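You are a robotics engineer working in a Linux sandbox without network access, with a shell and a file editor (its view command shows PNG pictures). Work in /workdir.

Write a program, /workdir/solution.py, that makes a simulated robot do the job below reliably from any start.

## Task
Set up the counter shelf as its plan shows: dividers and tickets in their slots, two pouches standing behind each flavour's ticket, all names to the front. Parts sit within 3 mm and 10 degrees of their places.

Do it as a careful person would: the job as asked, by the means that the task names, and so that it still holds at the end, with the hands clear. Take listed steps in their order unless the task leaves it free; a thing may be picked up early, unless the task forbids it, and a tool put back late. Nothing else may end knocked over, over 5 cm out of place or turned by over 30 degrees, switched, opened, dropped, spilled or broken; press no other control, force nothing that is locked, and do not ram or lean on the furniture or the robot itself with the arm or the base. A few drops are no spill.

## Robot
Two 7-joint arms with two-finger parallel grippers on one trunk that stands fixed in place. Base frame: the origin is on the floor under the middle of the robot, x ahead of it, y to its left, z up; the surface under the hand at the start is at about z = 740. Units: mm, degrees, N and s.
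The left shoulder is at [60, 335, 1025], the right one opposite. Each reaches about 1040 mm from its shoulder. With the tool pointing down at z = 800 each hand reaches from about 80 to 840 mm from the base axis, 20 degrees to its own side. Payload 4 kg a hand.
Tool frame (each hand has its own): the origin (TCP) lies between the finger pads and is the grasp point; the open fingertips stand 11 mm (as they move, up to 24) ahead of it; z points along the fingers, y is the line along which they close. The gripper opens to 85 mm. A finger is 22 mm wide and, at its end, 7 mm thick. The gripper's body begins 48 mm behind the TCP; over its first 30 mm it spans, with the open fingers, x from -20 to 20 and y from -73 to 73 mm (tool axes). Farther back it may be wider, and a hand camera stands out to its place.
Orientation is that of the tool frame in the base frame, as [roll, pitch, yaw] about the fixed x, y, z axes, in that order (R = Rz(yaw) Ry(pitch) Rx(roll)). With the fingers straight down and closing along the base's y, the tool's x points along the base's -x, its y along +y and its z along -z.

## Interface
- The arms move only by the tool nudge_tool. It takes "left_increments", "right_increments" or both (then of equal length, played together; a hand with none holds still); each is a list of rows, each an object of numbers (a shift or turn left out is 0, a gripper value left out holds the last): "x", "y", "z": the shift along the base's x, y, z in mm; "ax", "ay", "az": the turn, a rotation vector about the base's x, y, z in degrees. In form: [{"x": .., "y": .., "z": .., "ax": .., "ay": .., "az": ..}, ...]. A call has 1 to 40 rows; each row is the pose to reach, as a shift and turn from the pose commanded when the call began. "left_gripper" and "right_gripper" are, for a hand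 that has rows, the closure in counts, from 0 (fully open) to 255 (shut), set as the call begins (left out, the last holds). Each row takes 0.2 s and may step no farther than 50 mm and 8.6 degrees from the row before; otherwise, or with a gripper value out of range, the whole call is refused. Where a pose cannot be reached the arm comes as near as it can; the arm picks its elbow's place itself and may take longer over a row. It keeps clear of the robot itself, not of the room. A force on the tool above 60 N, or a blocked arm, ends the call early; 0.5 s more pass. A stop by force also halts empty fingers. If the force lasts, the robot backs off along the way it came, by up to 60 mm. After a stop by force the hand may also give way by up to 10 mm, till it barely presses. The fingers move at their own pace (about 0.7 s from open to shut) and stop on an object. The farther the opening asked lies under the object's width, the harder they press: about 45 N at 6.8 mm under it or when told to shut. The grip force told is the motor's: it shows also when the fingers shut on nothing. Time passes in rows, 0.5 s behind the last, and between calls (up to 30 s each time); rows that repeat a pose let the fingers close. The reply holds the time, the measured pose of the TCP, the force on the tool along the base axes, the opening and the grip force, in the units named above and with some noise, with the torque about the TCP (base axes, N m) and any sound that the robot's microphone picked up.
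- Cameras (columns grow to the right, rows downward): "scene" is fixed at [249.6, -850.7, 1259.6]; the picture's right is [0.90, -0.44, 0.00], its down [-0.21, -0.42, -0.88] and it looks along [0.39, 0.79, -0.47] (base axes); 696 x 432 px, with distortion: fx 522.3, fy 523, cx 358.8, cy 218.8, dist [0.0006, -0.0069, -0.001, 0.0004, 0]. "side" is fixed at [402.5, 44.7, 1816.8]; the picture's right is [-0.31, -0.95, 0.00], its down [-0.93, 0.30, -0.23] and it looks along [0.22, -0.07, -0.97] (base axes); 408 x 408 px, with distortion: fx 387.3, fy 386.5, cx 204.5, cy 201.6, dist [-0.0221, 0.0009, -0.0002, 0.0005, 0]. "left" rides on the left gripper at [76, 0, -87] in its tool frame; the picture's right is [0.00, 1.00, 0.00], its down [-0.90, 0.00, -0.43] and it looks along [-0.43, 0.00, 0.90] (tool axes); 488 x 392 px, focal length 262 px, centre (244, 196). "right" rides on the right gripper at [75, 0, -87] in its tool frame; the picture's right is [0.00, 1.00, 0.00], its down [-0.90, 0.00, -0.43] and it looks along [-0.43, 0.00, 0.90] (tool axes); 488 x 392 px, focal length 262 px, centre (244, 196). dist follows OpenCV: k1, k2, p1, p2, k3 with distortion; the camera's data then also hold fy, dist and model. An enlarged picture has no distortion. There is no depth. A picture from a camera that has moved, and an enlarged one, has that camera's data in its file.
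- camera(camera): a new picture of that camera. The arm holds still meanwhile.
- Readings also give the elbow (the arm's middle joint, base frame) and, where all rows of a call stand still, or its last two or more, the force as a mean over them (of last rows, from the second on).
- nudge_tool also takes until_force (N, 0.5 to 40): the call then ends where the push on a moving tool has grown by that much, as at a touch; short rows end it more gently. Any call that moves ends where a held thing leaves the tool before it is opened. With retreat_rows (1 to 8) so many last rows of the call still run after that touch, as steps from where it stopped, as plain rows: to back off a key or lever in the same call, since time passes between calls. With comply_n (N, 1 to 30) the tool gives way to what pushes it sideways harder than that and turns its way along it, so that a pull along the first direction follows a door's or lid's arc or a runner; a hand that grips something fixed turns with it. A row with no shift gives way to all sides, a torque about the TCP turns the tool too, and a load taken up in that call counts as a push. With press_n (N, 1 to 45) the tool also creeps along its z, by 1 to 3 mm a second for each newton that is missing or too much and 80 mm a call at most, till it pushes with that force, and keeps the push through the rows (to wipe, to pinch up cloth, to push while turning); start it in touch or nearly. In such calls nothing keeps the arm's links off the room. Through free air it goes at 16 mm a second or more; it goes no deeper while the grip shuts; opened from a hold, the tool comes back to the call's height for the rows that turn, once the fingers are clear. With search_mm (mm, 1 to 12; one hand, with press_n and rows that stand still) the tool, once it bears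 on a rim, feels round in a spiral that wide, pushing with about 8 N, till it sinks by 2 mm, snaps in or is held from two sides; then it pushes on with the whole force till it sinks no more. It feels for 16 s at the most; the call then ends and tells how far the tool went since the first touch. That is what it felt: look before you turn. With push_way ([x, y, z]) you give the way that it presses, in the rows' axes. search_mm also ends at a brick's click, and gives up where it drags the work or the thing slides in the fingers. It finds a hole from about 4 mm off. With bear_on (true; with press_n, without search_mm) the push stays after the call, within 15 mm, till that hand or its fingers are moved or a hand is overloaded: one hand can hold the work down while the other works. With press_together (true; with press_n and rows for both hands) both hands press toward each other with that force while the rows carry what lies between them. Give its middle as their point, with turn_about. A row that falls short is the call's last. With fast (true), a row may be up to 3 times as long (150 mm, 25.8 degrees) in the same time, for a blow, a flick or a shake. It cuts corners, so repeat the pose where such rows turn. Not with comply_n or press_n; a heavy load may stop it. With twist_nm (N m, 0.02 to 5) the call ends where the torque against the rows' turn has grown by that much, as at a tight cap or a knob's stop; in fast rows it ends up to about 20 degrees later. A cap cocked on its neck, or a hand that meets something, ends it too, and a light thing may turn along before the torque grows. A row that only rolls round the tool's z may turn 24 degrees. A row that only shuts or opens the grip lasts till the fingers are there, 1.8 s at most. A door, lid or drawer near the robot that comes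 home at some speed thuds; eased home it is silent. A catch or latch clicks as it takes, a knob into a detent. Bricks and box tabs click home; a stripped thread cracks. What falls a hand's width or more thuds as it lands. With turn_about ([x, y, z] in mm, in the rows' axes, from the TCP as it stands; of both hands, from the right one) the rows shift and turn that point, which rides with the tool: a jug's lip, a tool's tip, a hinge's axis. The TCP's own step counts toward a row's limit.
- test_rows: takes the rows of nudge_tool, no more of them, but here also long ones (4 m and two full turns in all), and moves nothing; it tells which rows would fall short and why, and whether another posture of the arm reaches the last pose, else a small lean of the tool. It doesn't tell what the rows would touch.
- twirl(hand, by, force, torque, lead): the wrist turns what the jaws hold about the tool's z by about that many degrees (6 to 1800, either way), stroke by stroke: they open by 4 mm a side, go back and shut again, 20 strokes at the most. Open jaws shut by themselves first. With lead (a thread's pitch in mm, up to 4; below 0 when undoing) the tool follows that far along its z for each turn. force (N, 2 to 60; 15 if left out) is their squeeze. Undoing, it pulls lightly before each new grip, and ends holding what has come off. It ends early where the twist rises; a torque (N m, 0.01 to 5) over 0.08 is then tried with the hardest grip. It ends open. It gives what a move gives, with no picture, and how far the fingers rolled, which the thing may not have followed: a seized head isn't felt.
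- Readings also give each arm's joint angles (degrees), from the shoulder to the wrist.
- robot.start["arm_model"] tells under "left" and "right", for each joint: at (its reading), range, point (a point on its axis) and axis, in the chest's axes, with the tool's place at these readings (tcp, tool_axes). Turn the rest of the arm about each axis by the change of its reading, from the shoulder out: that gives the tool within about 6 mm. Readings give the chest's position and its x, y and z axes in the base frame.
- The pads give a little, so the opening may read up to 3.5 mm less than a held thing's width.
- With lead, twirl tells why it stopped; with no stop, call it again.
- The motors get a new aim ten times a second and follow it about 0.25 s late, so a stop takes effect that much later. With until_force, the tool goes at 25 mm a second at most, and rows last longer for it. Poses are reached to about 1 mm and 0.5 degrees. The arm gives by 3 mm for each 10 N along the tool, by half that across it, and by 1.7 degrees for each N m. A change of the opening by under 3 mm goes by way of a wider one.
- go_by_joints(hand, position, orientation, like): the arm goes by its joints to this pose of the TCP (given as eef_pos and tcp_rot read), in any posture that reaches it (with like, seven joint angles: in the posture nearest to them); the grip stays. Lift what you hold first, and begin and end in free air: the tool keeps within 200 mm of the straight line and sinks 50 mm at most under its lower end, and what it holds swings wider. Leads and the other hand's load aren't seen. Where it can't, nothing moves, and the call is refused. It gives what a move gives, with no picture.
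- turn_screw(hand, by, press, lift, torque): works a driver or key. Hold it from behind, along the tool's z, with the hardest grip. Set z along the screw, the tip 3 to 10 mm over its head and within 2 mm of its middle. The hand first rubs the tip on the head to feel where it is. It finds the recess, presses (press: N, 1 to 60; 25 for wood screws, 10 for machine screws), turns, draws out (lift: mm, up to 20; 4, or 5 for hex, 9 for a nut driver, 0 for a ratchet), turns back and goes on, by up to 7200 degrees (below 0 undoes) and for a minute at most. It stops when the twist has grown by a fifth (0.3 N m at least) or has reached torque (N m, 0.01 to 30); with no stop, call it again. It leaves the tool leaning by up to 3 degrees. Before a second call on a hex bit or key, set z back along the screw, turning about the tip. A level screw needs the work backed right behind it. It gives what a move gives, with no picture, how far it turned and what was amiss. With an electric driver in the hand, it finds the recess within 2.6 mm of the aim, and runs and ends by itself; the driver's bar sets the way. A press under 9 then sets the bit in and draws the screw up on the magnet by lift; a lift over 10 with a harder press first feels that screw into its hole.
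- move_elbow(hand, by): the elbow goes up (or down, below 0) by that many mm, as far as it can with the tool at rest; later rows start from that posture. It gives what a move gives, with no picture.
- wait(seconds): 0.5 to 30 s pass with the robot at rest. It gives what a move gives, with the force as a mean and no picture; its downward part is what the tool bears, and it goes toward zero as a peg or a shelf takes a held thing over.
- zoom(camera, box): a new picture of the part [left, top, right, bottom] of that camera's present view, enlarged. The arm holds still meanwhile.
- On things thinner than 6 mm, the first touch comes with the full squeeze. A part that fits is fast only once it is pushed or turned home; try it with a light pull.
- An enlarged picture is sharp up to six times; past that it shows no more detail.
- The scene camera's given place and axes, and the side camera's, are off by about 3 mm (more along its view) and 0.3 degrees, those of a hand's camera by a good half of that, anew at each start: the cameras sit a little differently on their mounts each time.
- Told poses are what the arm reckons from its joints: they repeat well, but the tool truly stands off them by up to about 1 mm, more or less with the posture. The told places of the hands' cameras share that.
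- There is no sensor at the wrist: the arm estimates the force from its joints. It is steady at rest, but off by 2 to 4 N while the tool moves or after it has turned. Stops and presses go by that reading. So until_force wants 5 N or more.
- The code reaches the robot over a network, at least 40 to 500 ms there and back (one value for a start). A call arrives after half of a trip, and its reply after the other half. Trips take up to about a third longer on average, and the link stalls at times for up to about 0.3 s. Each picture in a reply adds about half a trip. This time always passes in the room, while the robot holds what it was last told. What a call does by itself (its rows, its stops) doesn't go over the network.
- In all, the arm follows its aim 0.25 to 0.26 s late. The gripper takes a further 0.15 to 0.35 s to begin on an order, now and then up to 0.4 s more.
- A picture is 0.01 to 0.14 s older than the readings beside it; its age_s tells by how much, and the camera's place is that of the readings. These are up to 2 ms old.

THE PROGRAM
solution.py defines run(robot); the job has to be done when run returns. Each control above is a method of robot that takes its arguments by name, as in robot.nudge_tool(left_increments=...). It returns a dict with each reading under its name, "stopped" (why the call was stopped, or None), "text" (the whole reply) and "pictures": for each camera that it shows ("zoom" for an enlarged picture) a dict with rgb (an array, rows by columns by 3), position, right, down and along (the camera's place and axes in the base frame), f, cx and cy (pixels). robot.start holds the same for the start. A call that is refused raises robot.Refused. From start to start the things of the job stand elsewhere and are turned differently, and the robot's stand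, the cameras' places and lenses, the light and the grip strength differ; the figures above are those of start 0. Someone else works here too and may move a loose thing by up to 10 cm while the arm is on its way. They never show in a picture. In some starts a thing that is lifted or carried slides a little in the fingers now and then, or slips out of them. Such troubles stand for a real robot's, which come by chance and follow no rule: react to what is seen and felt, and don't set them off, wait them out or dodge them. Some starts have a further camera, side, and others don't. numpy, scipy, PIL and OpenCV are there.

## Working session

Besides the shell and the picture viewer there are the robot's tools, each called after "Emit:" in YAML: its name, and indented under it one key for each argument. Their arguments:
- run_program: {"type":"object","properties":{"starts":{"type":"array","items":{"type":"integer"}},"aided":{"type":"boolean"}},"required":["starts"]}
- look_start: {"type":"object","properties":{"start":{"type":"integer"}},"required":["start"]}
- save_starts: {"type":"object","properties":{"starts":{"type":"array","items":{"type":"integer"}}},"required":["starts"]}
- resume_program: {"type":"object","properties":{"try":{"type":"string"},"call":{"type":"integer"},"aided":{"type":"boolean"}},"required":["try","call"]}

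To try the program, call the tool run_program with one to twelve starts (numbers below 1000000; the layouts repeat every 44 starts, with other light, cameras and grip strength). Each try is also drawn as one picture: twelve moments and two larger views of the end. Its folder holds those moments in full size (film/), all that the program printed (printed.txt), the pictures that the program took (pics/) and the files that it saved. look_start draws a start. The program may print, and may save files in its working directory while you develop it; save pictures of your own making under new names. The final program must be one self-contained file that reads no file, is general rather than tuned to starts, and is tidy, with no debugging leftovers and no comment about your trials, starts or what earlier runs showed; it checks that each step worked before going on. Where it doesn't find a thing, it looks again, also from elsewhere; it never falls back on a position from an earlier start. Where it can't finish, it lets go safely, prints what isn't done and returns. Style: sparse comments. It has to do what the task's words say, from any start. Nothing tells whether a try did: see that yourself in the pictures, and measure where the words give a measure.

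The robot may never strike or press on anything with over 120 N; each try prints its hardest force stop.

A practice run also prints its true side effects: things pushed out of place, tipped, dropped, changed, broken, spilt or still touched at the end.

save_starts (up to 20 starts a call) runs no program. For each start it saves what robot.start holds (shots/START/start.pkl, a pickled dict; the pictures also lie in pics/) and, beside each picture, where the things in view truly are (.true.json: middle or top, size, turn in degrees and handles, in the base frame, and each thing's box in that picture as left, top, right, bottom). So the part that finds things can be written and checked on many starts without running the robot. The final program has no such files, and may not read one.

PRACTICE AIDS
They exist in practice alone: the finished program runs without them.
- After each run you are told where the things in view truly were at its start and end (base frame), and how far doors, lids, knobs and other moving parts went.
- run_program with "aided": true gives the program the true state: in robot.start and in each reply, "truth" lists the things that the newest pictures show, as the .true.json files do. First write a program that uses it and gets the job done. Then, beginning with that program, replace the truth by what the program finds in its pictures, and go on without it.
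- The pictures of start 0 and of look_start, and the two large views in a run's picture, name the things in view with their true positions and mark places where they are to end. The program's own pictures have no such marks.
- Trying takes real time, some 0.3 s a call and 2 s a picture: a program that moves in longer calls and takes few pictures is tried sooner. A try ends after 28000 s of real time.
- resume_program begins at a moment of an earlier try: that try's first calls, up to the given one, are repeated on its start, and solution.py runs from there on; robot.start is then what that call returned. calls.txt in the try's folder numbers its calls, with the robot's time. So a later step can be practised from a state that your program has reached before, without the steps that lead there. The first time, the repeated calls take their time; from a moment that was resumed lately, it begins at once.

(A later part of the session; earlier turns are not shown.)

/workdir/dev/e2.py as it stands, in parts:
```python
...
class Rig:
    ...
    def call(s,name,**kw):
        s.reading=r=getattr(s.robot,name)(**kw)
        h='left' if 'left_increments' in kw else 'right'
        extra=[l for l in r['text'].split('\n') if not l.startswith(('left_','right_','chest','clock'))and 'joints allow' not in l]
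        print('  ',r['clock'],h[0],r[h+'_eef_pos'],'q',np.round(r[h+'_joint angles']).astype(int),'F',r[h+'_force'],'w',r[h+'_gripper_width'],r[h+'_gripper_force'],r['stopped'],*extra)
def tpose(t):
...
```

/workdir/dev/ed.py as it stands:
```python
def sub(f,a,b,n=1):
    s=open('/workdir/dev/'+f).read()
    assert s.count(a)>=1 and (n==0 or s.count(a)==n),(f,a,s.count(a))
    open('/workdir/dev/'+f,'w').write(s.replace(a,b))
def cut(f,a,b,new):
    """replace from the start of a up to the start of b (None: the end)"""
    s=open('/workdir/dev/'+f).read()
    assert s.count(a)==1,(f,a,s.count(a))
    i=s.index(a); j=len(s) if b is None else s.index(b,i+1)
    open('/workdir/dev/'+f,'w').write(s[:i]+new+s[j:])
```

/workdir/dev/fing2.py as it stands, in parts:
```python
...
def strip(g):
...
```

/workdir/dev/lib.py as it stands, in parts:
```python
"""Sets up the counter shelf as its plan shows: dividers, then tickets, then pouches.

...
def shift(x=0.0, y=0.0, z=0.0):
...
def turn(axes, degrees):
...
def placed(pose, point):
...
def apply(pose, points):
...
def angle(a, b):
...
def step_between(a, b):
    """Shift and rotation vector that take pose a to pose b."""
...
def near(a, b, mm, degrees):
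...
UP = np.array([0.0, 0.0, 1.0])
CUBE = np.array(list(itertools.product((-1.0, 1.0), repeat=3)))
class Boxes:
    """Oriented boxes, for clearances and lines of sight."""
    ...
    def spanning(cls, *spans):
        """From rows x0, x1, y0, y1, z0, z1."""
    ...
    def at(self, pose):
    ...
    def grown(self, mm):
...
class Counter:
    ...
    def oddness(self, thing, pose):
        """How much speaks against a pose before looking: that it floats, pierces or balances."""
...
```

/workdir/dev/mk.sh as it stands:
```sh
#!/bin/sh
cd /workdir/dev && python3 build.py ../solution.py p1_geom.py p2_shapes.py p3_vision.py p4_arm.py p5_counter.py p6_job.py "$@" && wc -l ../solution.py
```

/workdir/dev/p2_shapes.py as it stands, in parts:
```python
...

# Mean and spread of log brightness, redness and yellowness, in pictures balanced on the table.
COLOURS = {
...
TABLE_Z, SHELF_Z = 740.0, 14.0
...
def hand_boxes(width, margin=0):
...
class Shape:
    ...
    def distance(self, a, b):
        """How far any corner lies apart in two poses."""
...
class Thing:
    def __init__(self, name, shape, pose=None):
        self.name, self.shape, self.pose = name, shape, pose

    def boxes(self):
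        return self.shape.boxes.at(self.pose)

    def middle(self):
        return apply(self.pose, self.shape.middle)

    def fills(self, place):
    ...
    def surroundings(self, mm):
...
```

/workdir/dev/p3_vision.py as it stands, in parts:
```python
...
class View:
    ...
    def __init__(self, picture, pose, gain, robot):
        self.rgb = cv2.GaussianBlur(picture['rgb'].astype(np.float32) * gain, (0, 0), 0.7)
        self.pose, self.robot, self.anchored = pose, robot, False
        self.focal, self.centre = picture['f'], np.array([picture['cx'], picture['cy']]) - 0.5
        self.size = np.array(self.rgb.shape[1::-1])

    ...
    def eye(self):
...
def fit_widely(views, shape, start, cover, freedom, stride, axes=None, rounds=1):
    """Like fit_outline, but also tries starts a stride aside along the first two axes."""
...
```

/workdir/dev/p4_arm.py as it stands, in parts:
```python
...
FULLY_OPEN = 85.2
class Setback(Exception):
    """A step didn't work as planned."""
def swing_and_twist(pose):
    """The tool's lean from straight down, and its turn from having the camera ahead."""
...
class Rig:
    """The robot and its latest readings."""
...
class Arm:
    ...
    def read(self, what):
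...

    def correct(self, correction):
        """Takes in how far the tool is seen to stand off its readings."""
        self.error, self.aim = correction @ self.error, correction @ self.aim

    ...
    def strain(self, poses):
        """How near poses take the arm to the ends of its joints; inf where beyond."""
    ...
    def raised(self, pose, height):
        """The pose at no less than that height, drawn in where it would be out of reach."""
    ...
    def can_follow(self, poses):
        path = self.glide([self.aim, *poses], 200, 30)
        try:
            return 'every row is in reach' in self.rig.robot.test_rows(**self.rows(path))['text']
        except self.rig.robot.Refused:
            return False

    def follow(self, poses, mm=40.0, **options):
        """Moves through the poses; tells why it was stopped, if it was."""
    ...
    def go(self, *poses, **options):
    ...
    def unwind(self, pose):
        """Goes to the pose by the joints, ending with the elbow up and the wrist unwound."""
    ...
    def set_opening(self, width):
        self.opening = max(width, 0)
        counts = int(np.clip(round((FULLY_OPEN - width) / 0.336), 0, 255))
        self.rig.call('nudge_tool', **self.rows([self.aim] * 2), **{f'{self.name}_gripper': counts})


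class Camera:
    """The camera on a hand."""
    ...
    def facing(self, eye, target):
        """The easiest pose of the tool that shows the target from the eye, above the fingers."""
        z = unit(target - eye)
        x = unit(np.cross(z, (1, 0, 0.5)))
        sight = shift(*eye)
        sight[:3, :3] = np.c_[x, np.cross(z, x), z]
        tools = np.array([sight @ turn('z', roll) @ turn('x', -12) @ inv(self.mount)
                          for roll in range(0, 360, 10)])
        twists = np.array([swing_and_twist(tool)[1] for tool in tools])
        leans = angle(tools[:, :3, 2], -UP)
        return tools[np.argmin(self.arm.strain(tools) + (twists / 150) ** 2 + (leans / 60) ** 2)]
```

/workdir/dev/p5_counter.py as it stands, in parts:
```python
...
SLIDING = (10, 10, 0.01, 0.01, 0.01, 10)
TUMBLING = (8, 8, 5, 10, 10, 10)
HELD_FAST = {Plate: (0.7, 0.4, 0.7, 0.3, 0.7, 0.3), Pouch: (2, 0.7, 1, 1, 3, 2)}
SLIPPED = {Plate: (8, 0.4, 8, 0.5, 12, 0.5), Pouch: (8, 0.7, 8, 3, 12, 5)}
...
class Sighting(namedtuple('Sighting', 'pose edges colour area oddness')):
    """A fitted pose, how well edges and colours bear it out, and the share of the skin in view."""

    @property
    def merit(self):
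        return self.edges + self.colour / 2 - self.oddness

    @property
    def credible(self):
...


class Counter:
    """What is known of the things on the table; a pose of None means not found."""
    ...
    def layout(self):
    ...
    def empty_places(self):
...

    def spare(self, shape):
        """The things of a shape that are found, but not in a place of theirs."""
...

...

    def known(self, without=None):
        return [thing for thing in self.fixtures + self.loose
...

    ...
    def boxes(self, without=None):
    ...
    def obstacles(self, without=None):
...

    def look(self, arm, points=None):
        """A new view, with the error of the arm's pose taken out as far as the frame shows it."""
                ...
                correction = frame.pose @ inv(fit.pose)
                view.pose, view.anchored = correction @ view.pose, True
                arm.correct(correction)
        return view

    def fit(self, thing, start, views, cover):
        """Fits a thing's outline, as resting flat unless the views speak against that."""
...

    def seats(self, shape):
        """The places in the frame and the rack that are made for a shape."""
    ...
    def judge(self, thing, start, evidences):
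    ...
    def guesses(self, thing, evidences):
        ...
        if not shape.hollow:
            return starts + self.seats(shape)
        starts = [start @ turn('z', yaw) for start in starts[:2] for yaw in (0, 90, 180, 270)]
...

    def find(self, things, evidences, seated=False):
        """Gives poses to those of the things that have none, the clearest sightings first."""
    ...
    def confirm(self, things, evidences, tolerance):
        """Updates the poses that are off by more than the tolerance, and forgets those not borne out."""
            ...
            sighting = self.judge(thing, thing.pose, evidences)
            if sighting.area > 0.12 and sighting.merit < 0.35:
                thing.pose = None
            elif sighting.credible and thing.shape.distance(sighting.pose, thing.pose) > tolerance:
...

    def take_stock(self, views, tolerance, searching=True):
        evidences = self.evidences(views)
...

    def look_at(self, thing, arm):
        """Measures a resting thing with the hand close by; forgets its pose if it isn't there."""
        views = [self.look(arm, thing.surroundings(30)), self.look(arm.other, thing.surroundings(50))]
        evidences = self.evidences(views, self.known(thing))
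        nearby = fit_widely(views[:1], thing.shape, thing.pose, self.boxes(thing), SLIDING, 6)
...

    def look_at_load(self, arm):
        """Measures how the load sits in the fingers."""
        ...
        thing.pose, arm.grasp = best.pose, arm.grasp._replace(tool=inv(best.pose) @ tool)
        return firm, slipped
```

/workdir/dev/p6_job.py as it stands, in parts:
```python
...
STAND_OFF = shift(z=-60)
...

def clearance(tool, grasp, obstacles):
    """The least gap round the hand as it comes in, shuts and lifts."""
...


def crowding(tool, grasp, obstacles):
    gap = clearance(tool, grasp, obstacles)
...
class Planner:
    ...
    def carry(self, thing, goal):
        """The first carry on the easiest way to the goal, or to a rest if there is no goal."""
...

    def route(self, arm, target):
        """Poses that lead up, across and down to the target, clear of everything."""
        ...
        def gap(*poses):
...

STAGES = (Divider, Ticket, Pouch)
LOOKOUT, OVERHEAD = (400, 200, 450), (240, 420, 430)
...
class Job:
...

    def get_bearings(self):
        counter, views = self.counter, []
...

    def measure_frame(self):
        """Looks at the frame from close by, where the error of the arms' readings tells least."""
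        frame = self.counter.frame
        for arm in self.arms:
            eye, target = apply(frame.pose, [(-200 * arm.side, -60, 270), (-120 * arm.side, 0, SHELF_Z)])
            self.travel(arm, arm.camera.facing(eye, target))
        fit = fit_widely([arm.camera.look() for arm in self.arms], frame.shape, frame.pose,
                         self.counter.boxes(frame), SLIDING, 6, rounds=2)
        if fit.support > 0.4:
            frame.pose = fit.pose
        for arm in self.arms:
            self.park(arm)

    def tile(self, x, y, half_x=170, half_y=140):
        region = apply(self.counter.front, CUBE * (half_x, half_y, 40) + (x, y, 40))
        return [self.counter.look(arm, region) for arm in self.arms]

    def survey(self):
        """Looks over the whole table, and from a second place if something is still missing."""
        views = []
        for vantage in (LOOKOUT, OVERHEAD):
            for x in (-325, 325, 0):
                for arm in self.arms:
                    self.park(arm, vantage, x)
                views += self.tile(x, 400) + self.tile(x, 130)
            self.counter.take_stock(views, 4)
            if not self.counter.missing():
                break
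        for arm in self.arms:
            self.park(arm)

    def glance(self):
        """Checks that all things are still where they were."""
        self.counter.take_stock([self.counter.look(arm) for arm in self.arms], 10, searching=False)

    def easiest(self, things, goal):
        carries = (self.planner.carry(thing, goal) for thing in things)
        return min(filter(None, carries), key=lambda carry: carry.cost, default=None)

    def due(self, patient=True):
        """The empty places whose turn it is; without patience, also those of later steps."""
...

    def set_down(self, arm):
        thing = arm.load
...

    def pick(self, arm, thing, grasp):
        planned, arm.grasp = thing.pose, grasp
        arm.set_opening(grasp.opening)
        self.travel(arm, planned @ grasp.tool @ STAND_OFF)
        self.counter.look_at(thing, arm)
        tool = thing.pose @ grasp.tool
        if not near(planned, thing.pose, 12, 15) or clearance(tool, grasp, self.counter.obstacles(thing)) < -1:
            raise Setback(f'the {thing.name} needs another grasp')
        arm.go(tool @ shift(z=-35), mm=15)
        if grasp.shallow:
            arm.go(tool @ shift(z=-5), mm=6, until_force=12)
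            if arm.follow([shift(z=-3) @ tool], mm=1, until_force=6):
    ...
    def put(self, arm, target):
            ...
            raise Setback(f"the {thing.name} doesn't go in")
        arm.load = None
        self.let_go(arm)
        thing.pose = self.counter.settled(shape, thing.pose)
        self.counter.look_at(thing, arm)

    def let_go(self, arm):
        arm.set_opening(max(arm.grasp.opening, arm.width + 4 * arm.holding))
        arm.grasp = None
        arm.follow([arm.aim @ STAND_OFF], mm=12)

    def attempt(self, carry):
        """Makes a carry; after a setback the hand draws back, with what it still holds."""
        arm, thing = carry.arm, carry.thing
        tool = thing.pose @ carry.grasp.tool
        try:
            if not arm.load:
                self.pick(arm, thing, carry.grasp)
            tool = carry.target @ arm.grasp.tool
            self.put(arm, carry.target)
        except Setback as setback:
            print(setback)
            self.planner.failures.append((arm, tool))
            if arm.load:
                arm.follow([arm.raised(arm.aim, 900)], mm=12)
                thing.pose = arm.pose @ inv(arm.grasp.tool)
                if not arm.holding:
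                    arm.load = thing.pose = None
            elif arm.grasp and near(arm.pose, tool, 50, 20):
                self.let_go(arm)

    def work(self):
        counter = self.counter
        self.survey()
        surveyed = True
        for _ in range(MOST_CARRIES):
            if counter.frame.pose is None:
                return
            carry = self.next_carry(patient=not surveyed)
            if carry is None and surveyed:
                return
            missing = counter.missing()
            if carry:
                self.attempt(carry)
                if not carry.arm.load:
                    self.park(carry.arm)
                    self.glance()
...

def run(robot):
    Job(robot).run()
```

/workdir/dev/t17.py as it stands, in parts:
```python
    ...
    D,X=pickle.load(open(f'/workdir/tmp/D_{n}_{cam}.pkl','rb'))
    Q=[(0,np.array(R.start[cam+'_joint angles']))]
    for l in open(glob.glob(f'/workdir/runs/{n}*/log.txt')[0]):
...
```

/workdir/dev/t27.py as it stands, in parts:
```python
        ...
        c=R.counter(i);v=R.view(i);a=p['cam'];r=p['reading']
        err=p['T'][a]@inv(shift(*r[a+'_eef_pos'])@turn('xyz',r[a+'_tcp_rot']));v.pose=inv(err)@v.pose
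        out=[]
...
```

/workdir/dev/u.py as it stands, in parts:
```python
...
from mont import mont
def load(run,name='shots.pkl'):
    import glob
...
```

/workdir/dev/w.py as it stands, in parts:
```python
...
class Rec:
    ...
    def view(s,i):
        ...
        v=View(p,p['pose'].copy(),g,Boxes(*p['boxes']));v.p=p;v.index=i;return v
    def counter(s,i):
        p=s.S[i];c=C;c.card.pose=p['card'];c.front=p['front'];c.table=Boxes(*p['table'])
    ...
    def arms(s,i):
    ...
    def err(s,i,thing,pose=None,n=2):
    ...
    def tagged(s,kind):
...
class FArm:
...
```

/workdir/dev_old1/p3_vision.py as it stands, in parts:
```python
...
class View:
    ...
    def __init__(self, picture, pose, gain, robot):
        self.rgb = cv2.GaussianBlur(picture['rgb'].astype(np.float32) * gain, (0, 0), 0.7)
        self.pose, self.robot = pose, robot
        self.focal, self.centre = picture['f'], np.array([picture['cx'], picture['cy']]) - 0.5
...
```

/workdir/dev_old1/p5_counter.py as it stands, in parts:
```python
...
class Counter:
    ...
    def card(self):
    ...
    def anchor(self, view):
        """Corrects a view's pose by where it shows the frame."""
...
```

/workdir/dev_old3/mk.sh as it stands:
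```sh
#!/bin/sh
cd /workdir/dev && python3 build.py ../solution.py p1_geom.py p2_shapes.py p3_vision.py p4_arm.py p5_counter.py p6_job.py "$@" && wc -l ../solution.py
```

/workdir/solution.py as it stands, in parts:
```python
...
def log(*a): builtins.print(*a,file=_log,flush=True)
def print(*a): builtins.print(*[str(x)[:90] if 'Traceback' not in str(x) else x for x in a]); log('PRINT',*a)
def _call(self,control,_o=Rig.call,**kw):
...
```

```bash
cd /workdir/dev && python3 - <<'E'
from ed import *
# things
sub('p2_shapes.py',"""        self.name, self.shape, self.pose = name, shape, pose
""","""        self.name, self.shape, self.pose = name, shape, pose
        self.former, self.hemmed_in = [], False

    def forget(self):
        if self.pose is not None:
            self.former, self.pose = [self.pose], None
""")
sub('p3_vision.py',"self.pose, self.robot, self.anchored = pose, robot, False","self.pose, self.robot = pose, robot")
# arm
sub('p4_arm.py',"""    def correct(self, correction):""","""    @property
    def wound_up(self):
        return abs(self.read('joint angles')[2]) > 45

    def correct(self, correction):""")
# counter
sub('p5_counter.py',"self.edges + self.colour / 2 - self.oddness","self.edges + max(self.colour, -0.1) / 2 - self.oddness")
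cut('p5_counter.py',"    def spare(self","    def known(self",'''    def unplaced(self):
        """The things that are found, but not in a place of theirs."""
        places = self.places()
        return [thing for thing in self.loose if thing.pose is not None and not any(map(thing.fills, places))]

    def in_the_way(self, boxes, without=None):
        return [thing for thing in self.known(without)
                if thing in self.loose and thing.boxes().gap(boxes) < 0]

    def in_frame(self):
        """The things in or on the frame, highest first."""
        room = Boxes.spanning((-180, 180, -66, 61, SHELF_Z, 150)).at(self.frame.pose)
        return sorted(self.in_the_way(room), key=lambda thing: -thing.middle()[2])

''')
cut('p5_counter.py',"    def look(self, arm","    def fit(self",'''    def anchor(self, arm, view):
        """Takes the error of the arm's pose out of its view, as far as the frame shows it."""
        frame = self.frame
        fit = fit_widely([view], frame.shape, frame.pose, self.boxes(frame), CAMERA_PLAY,
                         (view.eye[2] - TABLE_Z) / 95, view.pose)
        if fit.count > 80 and fit.support > 0.4:
            correction = frame.pose @ inv(fit.pose)
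            view.pose = correction @ view.pose
            arm.correct(correction)
        return view

    def look(self, arm, points):
        return self.anchor(arm, arm.camera.look(points))

''')
sub('p5_counter.py',"HELD_FAST =","CAMERA_PLAY = (1.5, 1.5, 1.5, 0.3, 0.3, 0.3)\nHELD_FAST =")
sub('p5_counter.py',"return starts + self.seats(shape)","return starts + thing.former + self.seats(shape)")
sub('p5_counter.py',"""            if sighting.area > 0.12 and sighting.merit < 0.35:
                thing.pose = None""","""            if sighting.area > 0.12 and sighting.merit < 0.35:
                thing.forget()""")
cut('p5_counter.py',"    def take_stock(self","    def look_at_load(self",'''    def take_stock(self, views, tolerance, searching=False):
        evidences = self.evidences(views, [self.frame])
        self.confirm(self.fixtures[1:], evidences, tolerance)
        if searching:
            self.find(self.fixtures, evidences)
        self.confirm(self.loose, evidences, tolerance)
        if searching:
            self.find(self.loose, evidences, seated=True)
            for kind in (Pouch, Plate):
                self.find([thing for thing in self.loose if isinstance(thing.shape, kind)], evidences)

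    def sight(self, thing, views):
        """The thing where it was taken to be, unless it shows better nearby, or clearly better elsewhere."""
        evidences = self.evidences(views, self.known(thing))
        nearby = fit_widely(views, thing.shape, thing.pose, self.boxes(thing), SLIDING, 6, rounds=2)
        starts = [thing.pose, nearby.pose, *self.guesses(thing, evidences)]
        sightings = [self.judge(thing, start, evidences) for start in starts]
        merits = np.array([sighting.merit for sighting in sightings])
        merits[:2] += 0.2, 0.17
        return sightings[merits.argmax()]

    def close_views(self, thing, arm):
        return [self.look(arm, thing.surroundings(30)), self.look(arm.other, thing.surroundings(50))]

    def look_at(self, thing, arm):
        """Measures a resting thing with the hand close by; forgets its pose if it isn't there."""
        sighting = self.sight(thing, self.close_views(thing, arm))
        if sighting.merit + sighting.oddness < 0.3:
            thing.forget()
            raise Setback(f"the {thing.name} isn't where it was")
        thing.pose = sighting.pose

''')
sub('p5_counter.py',"""        views = [self.look(arm, thing.surroundings(30)), self.look(arm.other, thing.surroundings(50))]
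        tool, hold""","""        views = self.close_views(thing, arm)
        tool, hold""")
sub('p5_counter.py',"        return firm, slipped\n","")
# planner
cut('p6_job.py',"def clearance(","def crowding(",'''def sweep(tool, grasp):
    """The room that the hand takes as it comes in, shuts and lifts."""
    shut, opened = hand_boxes(grasp.width, 5), hand_boxes(grasp.opening, 5)
    return (shut.at(tool) + shut.at(shift(z=40) @ tool) + opened.at(tool)
            + opened.at(tool @ shift(z=-30)) + opened.at(tool @ STAND_OFF))


def clearance(tool, grasp, obstacles):
    return sweep(tool, grasp).gap(obstacles, 15)


''')
sub('p6_job.py',"""    def route(self""",'''    def blockers(self, thing):
        """The fewest neighbours that have to go before the thing can be grasped."""
        counter, grasps = self.counter, thing.shape.grasps
        fixed = sum((fixture.boxes() for fixture in counter.known() if fixture.shape.hollow), counter.table)
        costs = self.costs(grasps, [thing.pose], fixed + counter.card.boxes()).reshape(2, -1).min(0)
        return min((counter.in_the_way(sweep(thing.pose @ grasps[k].tool, grasps[k]).grown(0.3), thing)
                    for k in np.argsort(costs) if np.isfinite(costs[k])), key=len, default=[])

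    def route(self''')
cut('p6_job.py',"STAGES = ","    def get_bearings(",'''# Vantages: how far to the hand's own side, how far back and how high; of the table, then of the frame.
LOOKOUT, OVERHEAD = (400, 200, 450), (240, 420, 430)
ABOVE_FRAME, BEFORE_FRAME = (200, -60, 270), (190, -310, 300)
MOST_CARRIES = 80


class Job:
    def __init__(self, robot):
        self.rig = Rig(robot)
        self.arms = self.rig.arms
        self.counter = Counter()
        self.planner = Planner(self.rig, self.counter)
        self.carries, self.frame_from_lookout = 0, None

    def travel(self, arm, target, descend=True):
        arm.correct(inv(arm.error))
        poses = self.planner.route(arm, target)
        arm.go(*(poses if descend else poses[:-1]), mm=28 if arm.load else 40)

    def watch(self, arm, axes, vantage, x, y):
        """Takes an empty hand to a vantage, with its camera on a point."""
        across, deep, high = vantage
        pose = arm.camera.facing(*apply(axes, [(-across * arm.side, deep, high), (x, y, 20)]))
        if not near(arm.aim, pose, 15, 3):
            try:
                self.travel(arm, pose)
            except Setback:
                arm.follow([arm.raised(arm.aim, 1020)])
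                arm.unwind(pose)
        if arm.wound_up and pose[2, 3] > 1020:
            arm.unwind(pose)
        if arm.opening < FULLY_OPEN:
            arm.set_opening(FULLY_OPEN)

    def park(self):
        for arm in self.arms:
            self.watch(arm, self.counter.front, LOOKOUT, 0, 380)

''')
cut('p6_job.py',"    def measure_frame(","    def set_down(",'''    def measure_frame(self):
        """Finds the frame afresh and measures it from close by; what is in it moves along."""
        counter, frame = self.counter, self.counter.frame
        before, inside = frame.pose, counter.in_frame()
        frame.pose = counter.sight(frame, [arm.camera.look() for arm in self.arms]).pose
        for arm in self.arms:
            self.watch(arm, frame.pose, ABOVE_FRAME, -120 * arm.side, 0)
        fit = fit_widely([arm.camera.look() for arm in self.arms], frame.shape, frame.pose,
                         counter.boxes(frame), SLIDING, 6, rounds=2)
        if fit.support > 0.4:
            frame.pose = fit.pose
        for thing in inside:
            thing.pose = frame.pose @ inv(before) @ thing.pose

    def tile(self, axes, x, y, half_x=170, half_y=140):
        region = apply(axes, CUBE * (half_x, half_y, 45) + (x, y, 45))
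        return [self.counter.look(arm, region) for arm in self.arms]

    def shelf_tiles(self):
        frame = self.counter.frame.pose
        return (self.tile(frame, -90, 0, 110, 80) + self.tile(frame, 90, 0, 110, 80)
                + self.tile(frame, 0, -140, 160, 70))

    def survey(self):
        """Looks closely at the shelf, then over the whole table for as long as something is missing."""
        counter = self.counter
        self.measure_frame()
        views = self.shelf_tiles()
        for arm in self.arms:
            self.watch(arm, counter.frame.pose, BEFORE_FRAME, 0, -90)
        views += self.shelf_tiles()
        counter.take_stock(views, 4)
        for vantage in (LOOKOUT, OVERHEAD):
            if counter.missing():
                for x in (-325, 325, 0):
                    for arm in self.arms:
                        self.watch(arm, counter.front, vantage, x, 380)
                    views += self.tile(counter.front, x, 400) + self.tile(counter.front, x, 130)
                counter.take_stock(views, 4, searching=True)
        self.frame_from_lookout = None
        self.park()
        self.frame_has_stayed([arm.camera.look() for arm in self.arms])

    def frame_has_stayed(self, views):
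        frame, before = self.counter.frame, self.frame_from_lookout
        self.frame_from_lookout = self.counter.sight(frame, views).pose
        return before is None or frame.shape.distance(before, self.frame_from_lookout) < 3

    def glance(self):
        """Tells whether the frame and the things yet to be placed are still where they were."""
        counter = self.counter
        for arm in self.arms:
            arm.correct(inv(arm.error))
        views, missing = [arm.camera.look() for arm in self.arms], counter.missing()
        if not self.frame_has_stayed(views):
            return False
        watched = counter.fixtures[1:] + counter.unplaced()
        evidences = counter.evidences(list(map(counter.anchor, self.arms, views)),
                                      [thing for thing in counter.known() if thing not in watched])
        counter.confirm(watched, evidences, 10)
        return counter.missing() == missing

    def due(self, patient=True):
        """The empty places whose turn it is; without patience, also those of later steps."""
        empty = self.counter.empty_places()
        return [place for place in empty if type(place.shape) is type(empty[0].shape) or not patient]

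    def carry_away(self, thing):
        """A carry that takes a thing to its place if that is due, or else to a rest."""
        goals = [place.pose for place in self.due()
                 if place.shape is thing.shape and not self.counter.in_the_way(place.boxes(), thing)]
        goals.sort(key=lambda goal: thing.shape.distance(goal, thing.pose) > 20)
        return first(self.planner.carry(thing, goal) for goal in goals + [None])

    def make_room(self, thing):
        thing.hemmed_in = True
        return first(self.planner.carry(blocker, None) for blocker in self.planner.blockers(thing))

    def fill(self, place):
        carries = (self.planner.carry(thing, place.pose)
                   for thing in self.counter.unplaced() if thing.shape is place.shape)
        return min(filter(None, carries), key=lambda carry: carry.cost, default=None)

    def next_carry(self, patient):
        counter = self.counter
        unplaced = counter.unplaced()
        urgent = ([thing for thing in counter.in_frame() if thing in unplaced]
                  + [thing for thing in unplaced if thing.hemmed_in])
        places = [place for place in self.due(patient) if not counter.in_the_way(place.boxes())]
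        wanted = [thing for thing in unplaced if any(thing.shape is place.shape for place in places)]
        return (first(map(self.carry_away, urgent)) or first(map(self.make_room, urgent))
                or first(map(self.fill, places)) or first(map(self.make_room, wanted)))

''')
sub('p6_job.py',"""def sweep(tool""","""def first(options):
    return next(filter(None, options), None)


def sweep(tool""")
sub('p6_job.py',"""    def pick(self, arm, thing, grasp):
        planned, arm.grasp = thing.pose, grasp
        arm.set_opening(grasp.opening)
        self.travel(arm, planned @ grasp.tool @ STAND_OFF)
        self.counter.look_at(thing, arm)
        tool = thing.pose @ grasp.tool
        if not near(planned, thing.pose, 12, 15) or clearance(tool, grasp, self.counter.obstacles(thing)) < -1:
            raise Setback(f'the {thing.name} needs another grasp')
        arm.go""","""    def approach(self, arm, thing, grasp):
        planned = thing.pose
        arm.set_opening(grasp.opening)
        self.travel(arm, planned @ grasp.tool @ STAND_OFF)
        self.counter.look_at(thing, arm)
        thing.pose = min((thing.pose @ twin for twin in thing.shape.twins), key=lambda pose: norm(pose - planned))
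        if (not near(planned, thing.pose, 12, 15)
                or clearance(thing.pose @ grasp.tool, grasp, self.counter.obstacles(thing)) < -1):
            raise Setback(f'the {thing.name} needs another grasp')

    def pick(self, arm, thing, grasp):
        tool, arm.grasp = thing.pose @ grasp.tool, grasp
        arm.go""")
cut('p6_job.py',"    def let_go(","def run(robot)",'''    def let_go(self, arm):
        arm.set_opening(max(arm.grasp.opening, arm.width + 4 * arm.holding))
        arm.load = arm.grasp = None
        arm.follow([arm.aim @ STAND_OFF], mm=12)

    def attempt(self, carry):
        """Makes a carry and tells whether it worked; if not, the hand draws back with what it still holds."""
        _, thing, arm, grasp, target = carry
        tool = thing.pose @ grasp.tool
        try:
            if not arm.load:
                self.approach(arm, thing, grasp)
                if thing.fills(Thing('goal', thing.shape, target)):
                    return True
                self.pick(arm, thing, grasp)
            tool, thing.hemmed_in = target @ arm.grasp.tool, False
            self.put(arm, target)
            return True
        except Setback as setback:
            print(setback)
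        if arm.load:
            arm.follow([arm.raised(arm.aim, 900)], mm=12)
            thing.pose = arm.pose @ inv(arm.grasp.tool)
            if not arm.holding:
                arm.load = arm.grasp = None
                thing.forget()
                return False
        elif arm.grasp:
            self.let_go(arm)
            thing.forget()
        self.planner.failures.append((arm, tool))
        return False

    def unload(self, arm):
        """Puts down what a hand still holds after a setback, if need be right where it is."""
        for _ in range(3):
            if arm.load and (carry := self.planner.carry(arm.load, None) or self.set_down(arm)):
                self.attempt(carry)
        if arm.load:
            arm.load.forget()
            arm.follow([placed(arm.aim, (*arm.aim[:2, 3], TABLE_Z))], mm=5, until_force=7)
            self.let_go(arm)

    def carry_on(self, patient):
        """Makes carries for as long as all goes as planned."""
        while self.carries < MOST_CARRIES and (carry := self.next_carry(patient)):
            self.carries += 1
            worked = self.attempt(carry)
            self.unload(carry.arm)
            self.park()
            if not (self.glance() and worked):
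                return

    def work(self):
        idle = 0
        self.survey()
        while self.counter.empty_places() and idle < 3:
            carries = self.carries
            self.carry_on(patient=idle < 2)
            idle = 0 if self.carries > carries else idle + 1
            for thing in self.counter.unplaced() if idle else ():
                thing.forget()
            self.survey()

    def run(self):
        try:
            self.get_bearings()
            self.work()
        except Setback as setback:
            print(f'stopped: {setback}')
        if self.counter.frame.pose is None:
            print('not done: the whole shelf')
        else:
            for place in self.counter.empty_places():
                print(f'not done: {place.name}')


''')
sub('p6_job.py',"""        arm.load = None
        self.let_go(arm)
        thing.pose = self""","""        self.let_go(arm)
        thing.pose = self""")
E
cat > d_log.py <<'E'


# ---- development only
import pickle, time, traceback, builtins, re
_log=open('log.txt','w'); _shots=[]; _S={'truth':{}, 'tag':'', 'job':None,'frame':None,'t0':time.time(),'n':0,'limit':4200,'most':14,'surveys':0}
np.set_printoptions(precision=1,suppress=True,linewidth=200)
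def log(*a):
    s=' '.join(map(str,a));lead=len(s)-len(s.lstrip())
    if 'Traceback' not in s:
        for x,y in ((r'\[ +','['),(r' +',' '),(r'\.([ \]])',r'\1'),(r' \]',']'),(r'-0([ \]])',r'0\1'),(' sev| mix|\'',''),('; the commanded.*',''),('the force on the tool changed by as much as was asked','FORCE'),(r'stopped in (row \d+) \(\w+ hand\)',r'\1')): s=re.sub(x,y,s)
    builtins.print(' '*lead+s.strip(),file=_log,flush=True)
def print(*a):
    if 'Traceback' in str(a[0]): builtins.print(a[0][-600:])
    _S['n']+=1;log('PRINT',*a)
def _call(self,control,_o=Rig.call,**kw):
    try: _o(self,control,**kw)
    except Setback as e: log('REFUSED',control,e); raise
    r=self.reading; h=kw.get('hand') or ('left' if 'left_increments' in kw else 'right')
    extra=[l for l in r['text'].split('\n') if not l.startswith(('left_','right_','chest','clock'))and 'joints allow' not in l]
    log('   ',r['clock'],h[0],control[0],{k:v for k,v in kw.items() if k in('until_force','press_n',h+'_gripper')} or '',np.array(r[h+'_eef_pos']),'q',np.round(r[h+'_joint angles']).astype(int),'E',round(r[h+'_elbow'][0]),round(r[h+'_elbow'][1]),'F',np.round(r[h+'_force']),'w',r[h+'_gripper_width'],r[h+'_gripper_force'],*extra)
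Rig.call=_call
class _Robot:
    def __init__(s,r): s.r=r
    def __getattr__(s,n):
        f=getattr(s.r,n)
        if n=='test_rows':
            def g(**k):
                r=f(**k)
                if 'every row is in reach' not in r['text']: log('    TEST',r['text'][:300].replace('\n',' | '))
                return r
            return g
        if n not in('camera','zoom'): return f
        def g(**k):
            r=f(**k); _S['last']=r; return r
        return g
def _look(self,points=None,_o=Camera.look):
    v=_o(self,points); r=_S['last']; p=dict(list(r['pictures'].values())[0]); arms=self.arm.rig.arms
    p['png']=cv2.imencode('.jpg',p.pop('rgb'),[cv2.IMWRITE_JPEG_QUALITY,97,cv2.IMWRITE_JPEG_SAMPLING_FACTOR,cv2.IMWRITE_JPEG_SAMPLING_FACTOR_444])[1]
    c=_S['job'].counter
    p.update(cam=self.arm.name,tag=_S['tag'],truth=r.get('truth'),pose=v.pose.copy(),gain=self.gain,boxes=(v.robot.poses,v.robot.halves),
        T={a.name:a.pose for a in arms},w={a.name:a.width for a in arms},hold={a.name:(c.loose.index(a.load),tuple(a.grasp)) for a in arms if a.load},
        known=[(t.name,t.pose) for t in c.fixtures+c.loose],former=[t.former for t in c.fixtures+c.loose],clock=self.arm.rig.reading['clock'],card=c.card.pose,front=c.front,table=c.table and (c.table.poses,c.table.halves),
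        reading={k:x for k,x in self.arm.rig.reading.items() if k.startswith(('left_','right_'))})
    for t in p['truth'] or ():
        if 'frame' in t['name']: _S['frame']=tpose(t)
    v.truth=p['truth']; v.index=len(_shots); _shots.append(p); return v
Camera.look=_look
def _anchor(self,arm,v,_o=Counter.anchor):
    _o(self,arm,v);_shots[v.index]['anchored']=v.pose.copy();return v
Counter.anchor=_anchor
def tname(t): return t['name'].replace('small ','').replace('row ','').replace('counter shelf ','')
def tpose(t):
    c=shift(*t['centre'])@turn('z',t['yaw']);c[2,3]=740
    return c
def _up(pose): return '' if pose[2,2]>.9999 else 'up %s'%(pose[2,:3]*100).round()
def _err(c,thing,pose,n=2):
    T={tuple(t['centre']):t for p in _shots[-n:] for t in p['truth'] or () if tname(t)==thing.name}.values()
    if pose is None: return 'LOST '+' '.join('%s y%d t%d'%(apply(inv(_S['frame']),t['centre']).round(),t['yaw'],t['tilt']) for t in T)
    m=apply(inv(c.frame.pose)@pose,thing.shape.middle);s='%s %s'%(m,_up(pose))
    if not T or _S['frame'] is None: return s
    t=min(T,key=lambda t:norm(apply(inv(_S['frame']),t['centre'])-m))
    return s+' ERR %s y%d t%d/%.0f'%(m-apply(inv(_S['frame']),t['centre']),t['yaw'],t['tilt'],angle(pose[:3,2],UP))
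_J={}
def _judge(self,*a,_o=Counter.judge):
    s=_o(self,*a);_J[id(s.pose)]=_J[a[0]]=s;return s
Counter.judge=_judge
def _sight(self,thing,views,_o=Counter.sight):
    s=_o(self,thing,views);_J[thing]=s;return s
Counter.sight=_sight
def _merit(t):
    s=_J.get(id(t.pose)) or _J.get(t)
    return 'e%.2f c%.2f a%.2f o%.1f'%s[1:] if s else ''
def _look_at(self,thing,arm,_o=Counter.look_at):
    _S['tag']=('at',self.loose.index(thing),arm.name);_J.clear();i=len(_shots)
    try: return _o(self,thing,arm)
    finally: _S['tag']='';log(' AT',i,_err(self,thing,thing.pose),_merit(thing))
Counter.look_at=_look_at
def _look_load(self,arm,_o=Counter.look_at_load):
    _S['tag']=('load',self.loose.index(arm.load),arm.name);g=arm.grasp.tool;i=len(_shots);r=_o(self,arm);_S['tag']=''
    log('  LOAD',i,_err(self,arm.load,arm.load.pose),'change',step_between(np.eye(4),inv(arm.grasp.tool)@g),'anchor',step_between(inv(arm.error)@arm.pose,arm.pose)[:3]);return r
Counter.look_at_load=_look_load
def _changes(name):
    o=getattr(Counter,name)
    def f(self,things,ev,*a,**k):
        before=[t.pose for t in things];t0=time.process_time();_J.clear();r=o(self,things,ev,*a,**k)
        for b,t in zip(before,things):
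            if b is not t.pose and self.frame.pose is not None: log(' '*(1+(_S['surveys']<2 and name=='find'))+name.upper(),'%d+%d'%(ev[0].view.index,len(ev)),t.name,_err(self,t,t.pose,len(ev)),_merit(t))
        return r
    setattr(Counter,name,f)
_changes('find');_changes('confirm')
def _survey(self,*a,_o=Job.survey):
    _S['surveys']+=1;i=len(_shots);t0=time.process_time();f=self.counter.frame;b=f.pose;_o(self,*a)
    log('SURVEY %d-%d'%(i,len(_shots)),'t%.0f cpu %.0f'%(self.rig.reading['clock'],time.process_time()-t0),'frame moved %.1f'%f.shape.distance(b,f.pose),'missing',[t.name for t in self.counter.missing()])
Job.survey=_survey
def _stayed(self,v,_o=Job.frame_has_stayed):
    b=self.frame_from_lookout;r=_o(self,v)
    if b is not None: log('  FRAME' if r else 'FRAME','%.1f'%self.counter.frame.shape.distance(b,self.frame_from_lookout))
    return r
Job.frame_has_stayed=_stayed
def _attempt(self,c,_o=Job.attempt):
    if time.time()-_S['t0']>_S['limit'] or _S['n']>_S['most']: raise KeyboardInterrupt
    log('CARRY',c.thing.name,c.arm.name[0],'w%.0f'%c.grasp.width,(c.grasp.tool[:3,2]*100).round(),'to',apply(inv(self.counter.frame.pose)@c.target,c.thing.shape.middle).round(),_up(c.target),'$%.1f'%c.cost); return _o(self,c)
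Job.attempt=_attempt
def _carry(self,thing,goal,*a,_o=Planner.carry):
    t=time.process_time(); c=_o(self,thing,goal,*a)
    log('  PLAN' if c else ' NOPLAN',thing.name,goal is not None,c and ('%.1f'%c.cost,c.arm.name),'%.1fs'%(time.process_time()-t)); return c
Planner.carry=_carry
def _verdict(robot):
    T={}
    for cam in ('left','right','scene'):
        for t in robot.camera(camera=cam).get('truth') or (): T[t['name'],tuple(np.round(np.array(t['centre'])))]=t
    if not T: return
    F=[tpose(t) for t in T.values() if 'frame' in t['name']][0];c=Counter();out=[];worst=0
    for name,pose in c.layout():
        m=apply(pose,c.shapes[name].middle);L=[t for t in T.values() if tname(t)==name]
        if not L: out.append(name+' unseen');continue
        t=min(L,key=lambda t:norm(apply(inv(F),t['centre'])-m));e=apply(inv(F),t['centre'])-m
        y=(t['yaw']-np.degrees(np.arctan2(F[1,0],F[0,0]))+90)%(180 if name=='divider' else 360)-90
        log('  FINAL',name,e,round(y),t['tilt']);worst=max(worst,norm(e))
        if norm(e)>2.8 or abs(y)>7 or min(t['tilt'],180-t['tilt'] if name=='divider' else 999)>7: out.append(name)
    s='VERDICT worst %.1f %s'%(worst,'%d bad: %s'%(len(out),out[0]) if out else 'OK');builtins.print(s);log(s)
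def run(robot):
    try:
        _S['job']=job=Job(_Robot(robot)); job.run()
    except KeyboardInterrupt: log('ABORT')
    except Exception: print(traceback.format_exc())
    pickle.dump((robot.start,_shots),open('shots.pkl','wb')); _verdict(robot)
    log('real',round(time.time()-_S['t0']),'cpu',round(time.process_time()),'robot',round(job.rig.reading['clock']),'pics',len(_shots),'carries',job.carries,'prints',_S['n'],'surveys',_S['surveys'])
E
cat > lg.sh <<'E'
#!/bin/sh
# compact log view: lg.sh run [most indent]
grep -Ev "^ {$((${2:-1}+1)),}" /workdir/runs/$1/log.txt | cut -c1-170
E
cat > t30.py <<'E'
from w import *
for n in ('011_start4','011_start8','011_start0','011_start2'):
    R=Rec(n)
    class Rb: start=dict(R.start)
    j=Job(Rb());c=R.counter(8);print(n,c.frame.pose[:3,3])
    for a in j.arms:
        x,d,h=BEFORE_FRAME
        T=a.camera.facing(*apply(c.frame.pose,[(-x*a.side,d,h),(0,-90,20)]));print(a.name,T[:3,3],swing_and_twist(T),a.strain(T),apply(T,(0,0,-310)))
E
python3 t30.py; ./mk.sh d_log.py
```

```text
011_start4 [647.93  29.33 740.  ]
left [ 419.56  145.63 1006.87] (array([-20.82, -25.21,   0.  ]), np.float64(135.82834673523473)) 1.6353135525983518 [ 290.45  252.24 1267.76]
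right [ 428.51 -150.05  972.55] (array([ 40.13, -23.88,   0.  ]), np.float64(139.9866348656248)) 2.8624068228586563 [ 313.13 -343.93 1185.15]
011_start8 [ 748.69 -118.91  740.  ]
left [454.62 -10.66 960.24] (array([-20.24, -46.3 ,   0.  ]), np.float64(41.301409360441035)) 2.5957389207180084 [ 235.34   85.2  1157.29]
right [ 519.66 -235.4  1007.1 ] (array([ 20.66, -25.21,   0.  ]), np.float64(-135.91948282487112)) 0.24900580399522212 [ 390.51 -341.27 1268.27]
011_start0 [699.12 -70.7  740.  ]
left [475.92 112.96 964.76] (array([-41.78, -25.54,   0.  ]), np.float64(-130.08788378917623)) 2.3607711180110424 [ 353.97  312.49 1168.26]
right [ 470.69 -187.9  1007.27] (array([ 20.79, -25.15,   0.  ]), np.float64(-135.95331079481716)) 0.5409556383539597 [ 341.88 -294.4  1268.35]
011_start2 [697.17 -15.58 740.  ]
left [ 468.67  100.03 1006.97] (array([-20.79, -25.27,   0.  ]), np.float64(135.82656911134703)) 1.9337560848598558 [ 339.26  206.47 1267.79]
right [ 468.85 -130.99 1008.06] (array([ 20.64, -25.37,   0.  ]), np.float64(-136.0710281758576)) 1.325913122272195 [ 338.9  -236.68 1268.91]
1880 ../solution.py
```

```bash
cd /workdir/dev && python3 - <<'E'
from ed import *
sub('p6_job.py',"(190, -310, 300)","(220, -300, 300)")
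sub('p4_arm.py',"return tools[np.argmin(self.arm.strain(tools) + (twists","return tools[np.argmin(self.arm.strain(tools).clip(0, 20) + (twists")
sub('w.py',"        return c\n","        for t,f in zip(c.fixtures+c.loose,p.get('former',())): t.former=f\n        return c\n")
sub('w.py',"    def counter(s,i):","    def aview(s,i):\n        v=s.view(i);v.pose=s.S[i].get('anchored',v.pose);return v\n    def counter(s,i):")
E
cat > t31.py <<'E'
from w import *
R=Rec('011_start8')
for i in (86,126):
    c=R.counter(i);m=c.missing();V=[c.look(FArm(R,k),None) for k in range(i,i+12)]
    for t in c.loose:
        if t.pose is not None and c.oddness(t,t.pose)>1: t.pose=None;m.append(t)
    t0=time.time();c.take_stock(V,4,True);print(time.time()-t0)
    for t in m: print(t.name,t.pose is not None and (R.err(i,t,n=12),t.pose[2,:3]))
R=Rec('011_start4')
for i in R.tagged('at')[::3]:
    c=R.counter(i);t=c.loose[R.S[i]['tag'][1]];a=R.arms(i);t0=time.time();s=c.sight(t,c.close_views(t,a));print(i,t.name,R.err(i,t,s.pose)[0],np.round(s[1:],2),round(time.time()-t0,1))
E
python3 t31.py
```

```text
8.812428951263428
divider ((array([ 0.32, -0.02,  0.  ]), {'name': 'row divider', 'centre': [758.0, -30.0, 772.0], 'size': [3.0, 102.0, 36.0], 'yaw': -90.0, 'tilt': 0, 'foot_top_z': [754.0, 790.0]}), array([-0., -0.,  1.]))
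divider ((array([-1.62, -0.99,  4.45]), {'name': 'row divider', 'centre': [662.0, -55.0, 778.0], 'size': [3.0, 102.0, 36.0], 'yaw': -90.0, 'tilt': 14, 'foot_top_z': [748.0, 808.0]}), array([ 0.25, -0.93,  0.27]))
10.137121200561523
ratlami sev ticket ((array([-1.05, -0.03,  0.  ]), {'name': 'ratlami sev ticket', 'centre': [573.0, -16.0, 766.0], 'size': [60.0, 3.0, 36.0], 'yaw': -90.0, 'tilt': 0, 'foot_top_z': [748.0, 784.0]}), array([-0., -0.,  1.]))
divider ((array([1.71, 0.51, 0.6 ]), {'name': 'row divider', 'centre': [662.0, -55.0, 778.0], 'size': [3.0, 102.0, 36.0], 'yaw': -90.0, 'tilt': 14, 'foot_top_z': [748.0, 808.0]}), array([ 0.25, -0.93,  0.25]))
divider ((array([ 0.32, -0.2 ,  0.  ]), {'name': 'row divider', 'centre': [758.0, -30.0, 772.0], 'size': [3.0, 102.0, 36.0], 'yaw': -90.0, 'tilt': 0, 'foot_top_z': [754.0, 790.0]}), array([-0.,  0.,  1.]))
18 divider [-0.03 -0.19  0.  ] [0.95 0.79 0.33 0.  ] 1.5
38 divider [0.15 1.01 0.  ] [ 0.86 -0.06  0.31  0.  ] 1.8
78 ratlami sev ticket [ 0.01 -0.34  0.  ] [ 0.65 -0.02  0.14  0.  ] 1.4
110 gathiya ticket [ 0.65 -0.41  0.  ] [0.95 0.83 0.16 0.  ] 1.8
150 aloo sev pouch [-0.49  2.45  0.25] [0.57 0.39 0.28 0.1 ] 1.4
182 ratlami sev pouch [ 0.58  0.12 -0.75] [0.65 0.25 0.38 0.  ] 1.6
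222 gathiya pouch [-0.65  0.7   0.25] [0.62 0.35 0.37 0.1 ] 1.5
254 pudina mix pouch [ 0.78 -0.45  0.25] [0.7  0.05 0.52 0.1 ] 0.9
294 aloo sev pouch [ 0.85 -0.55  0.86] [0.79 0.57 0.55 0.1 ] 1.2
326 aloo sev pouch [ 0.24 -0.08  0.25] [0.75 0.17 0.35 0.  ] 1.4
366 ratlami sev pouch [ 4.68  0.55 -0.75] [ 0.45 -0.12  0.37  0.1 ] 1.2
430 ratlami sev ticket [3.06 0.38 0.  ] [0.9  0.75 0.16 0.  ] 1.6
```

```bash
cd /workdir/dev && ./mk.sh d_log.py
```

```text
1880 ../solution.py
```

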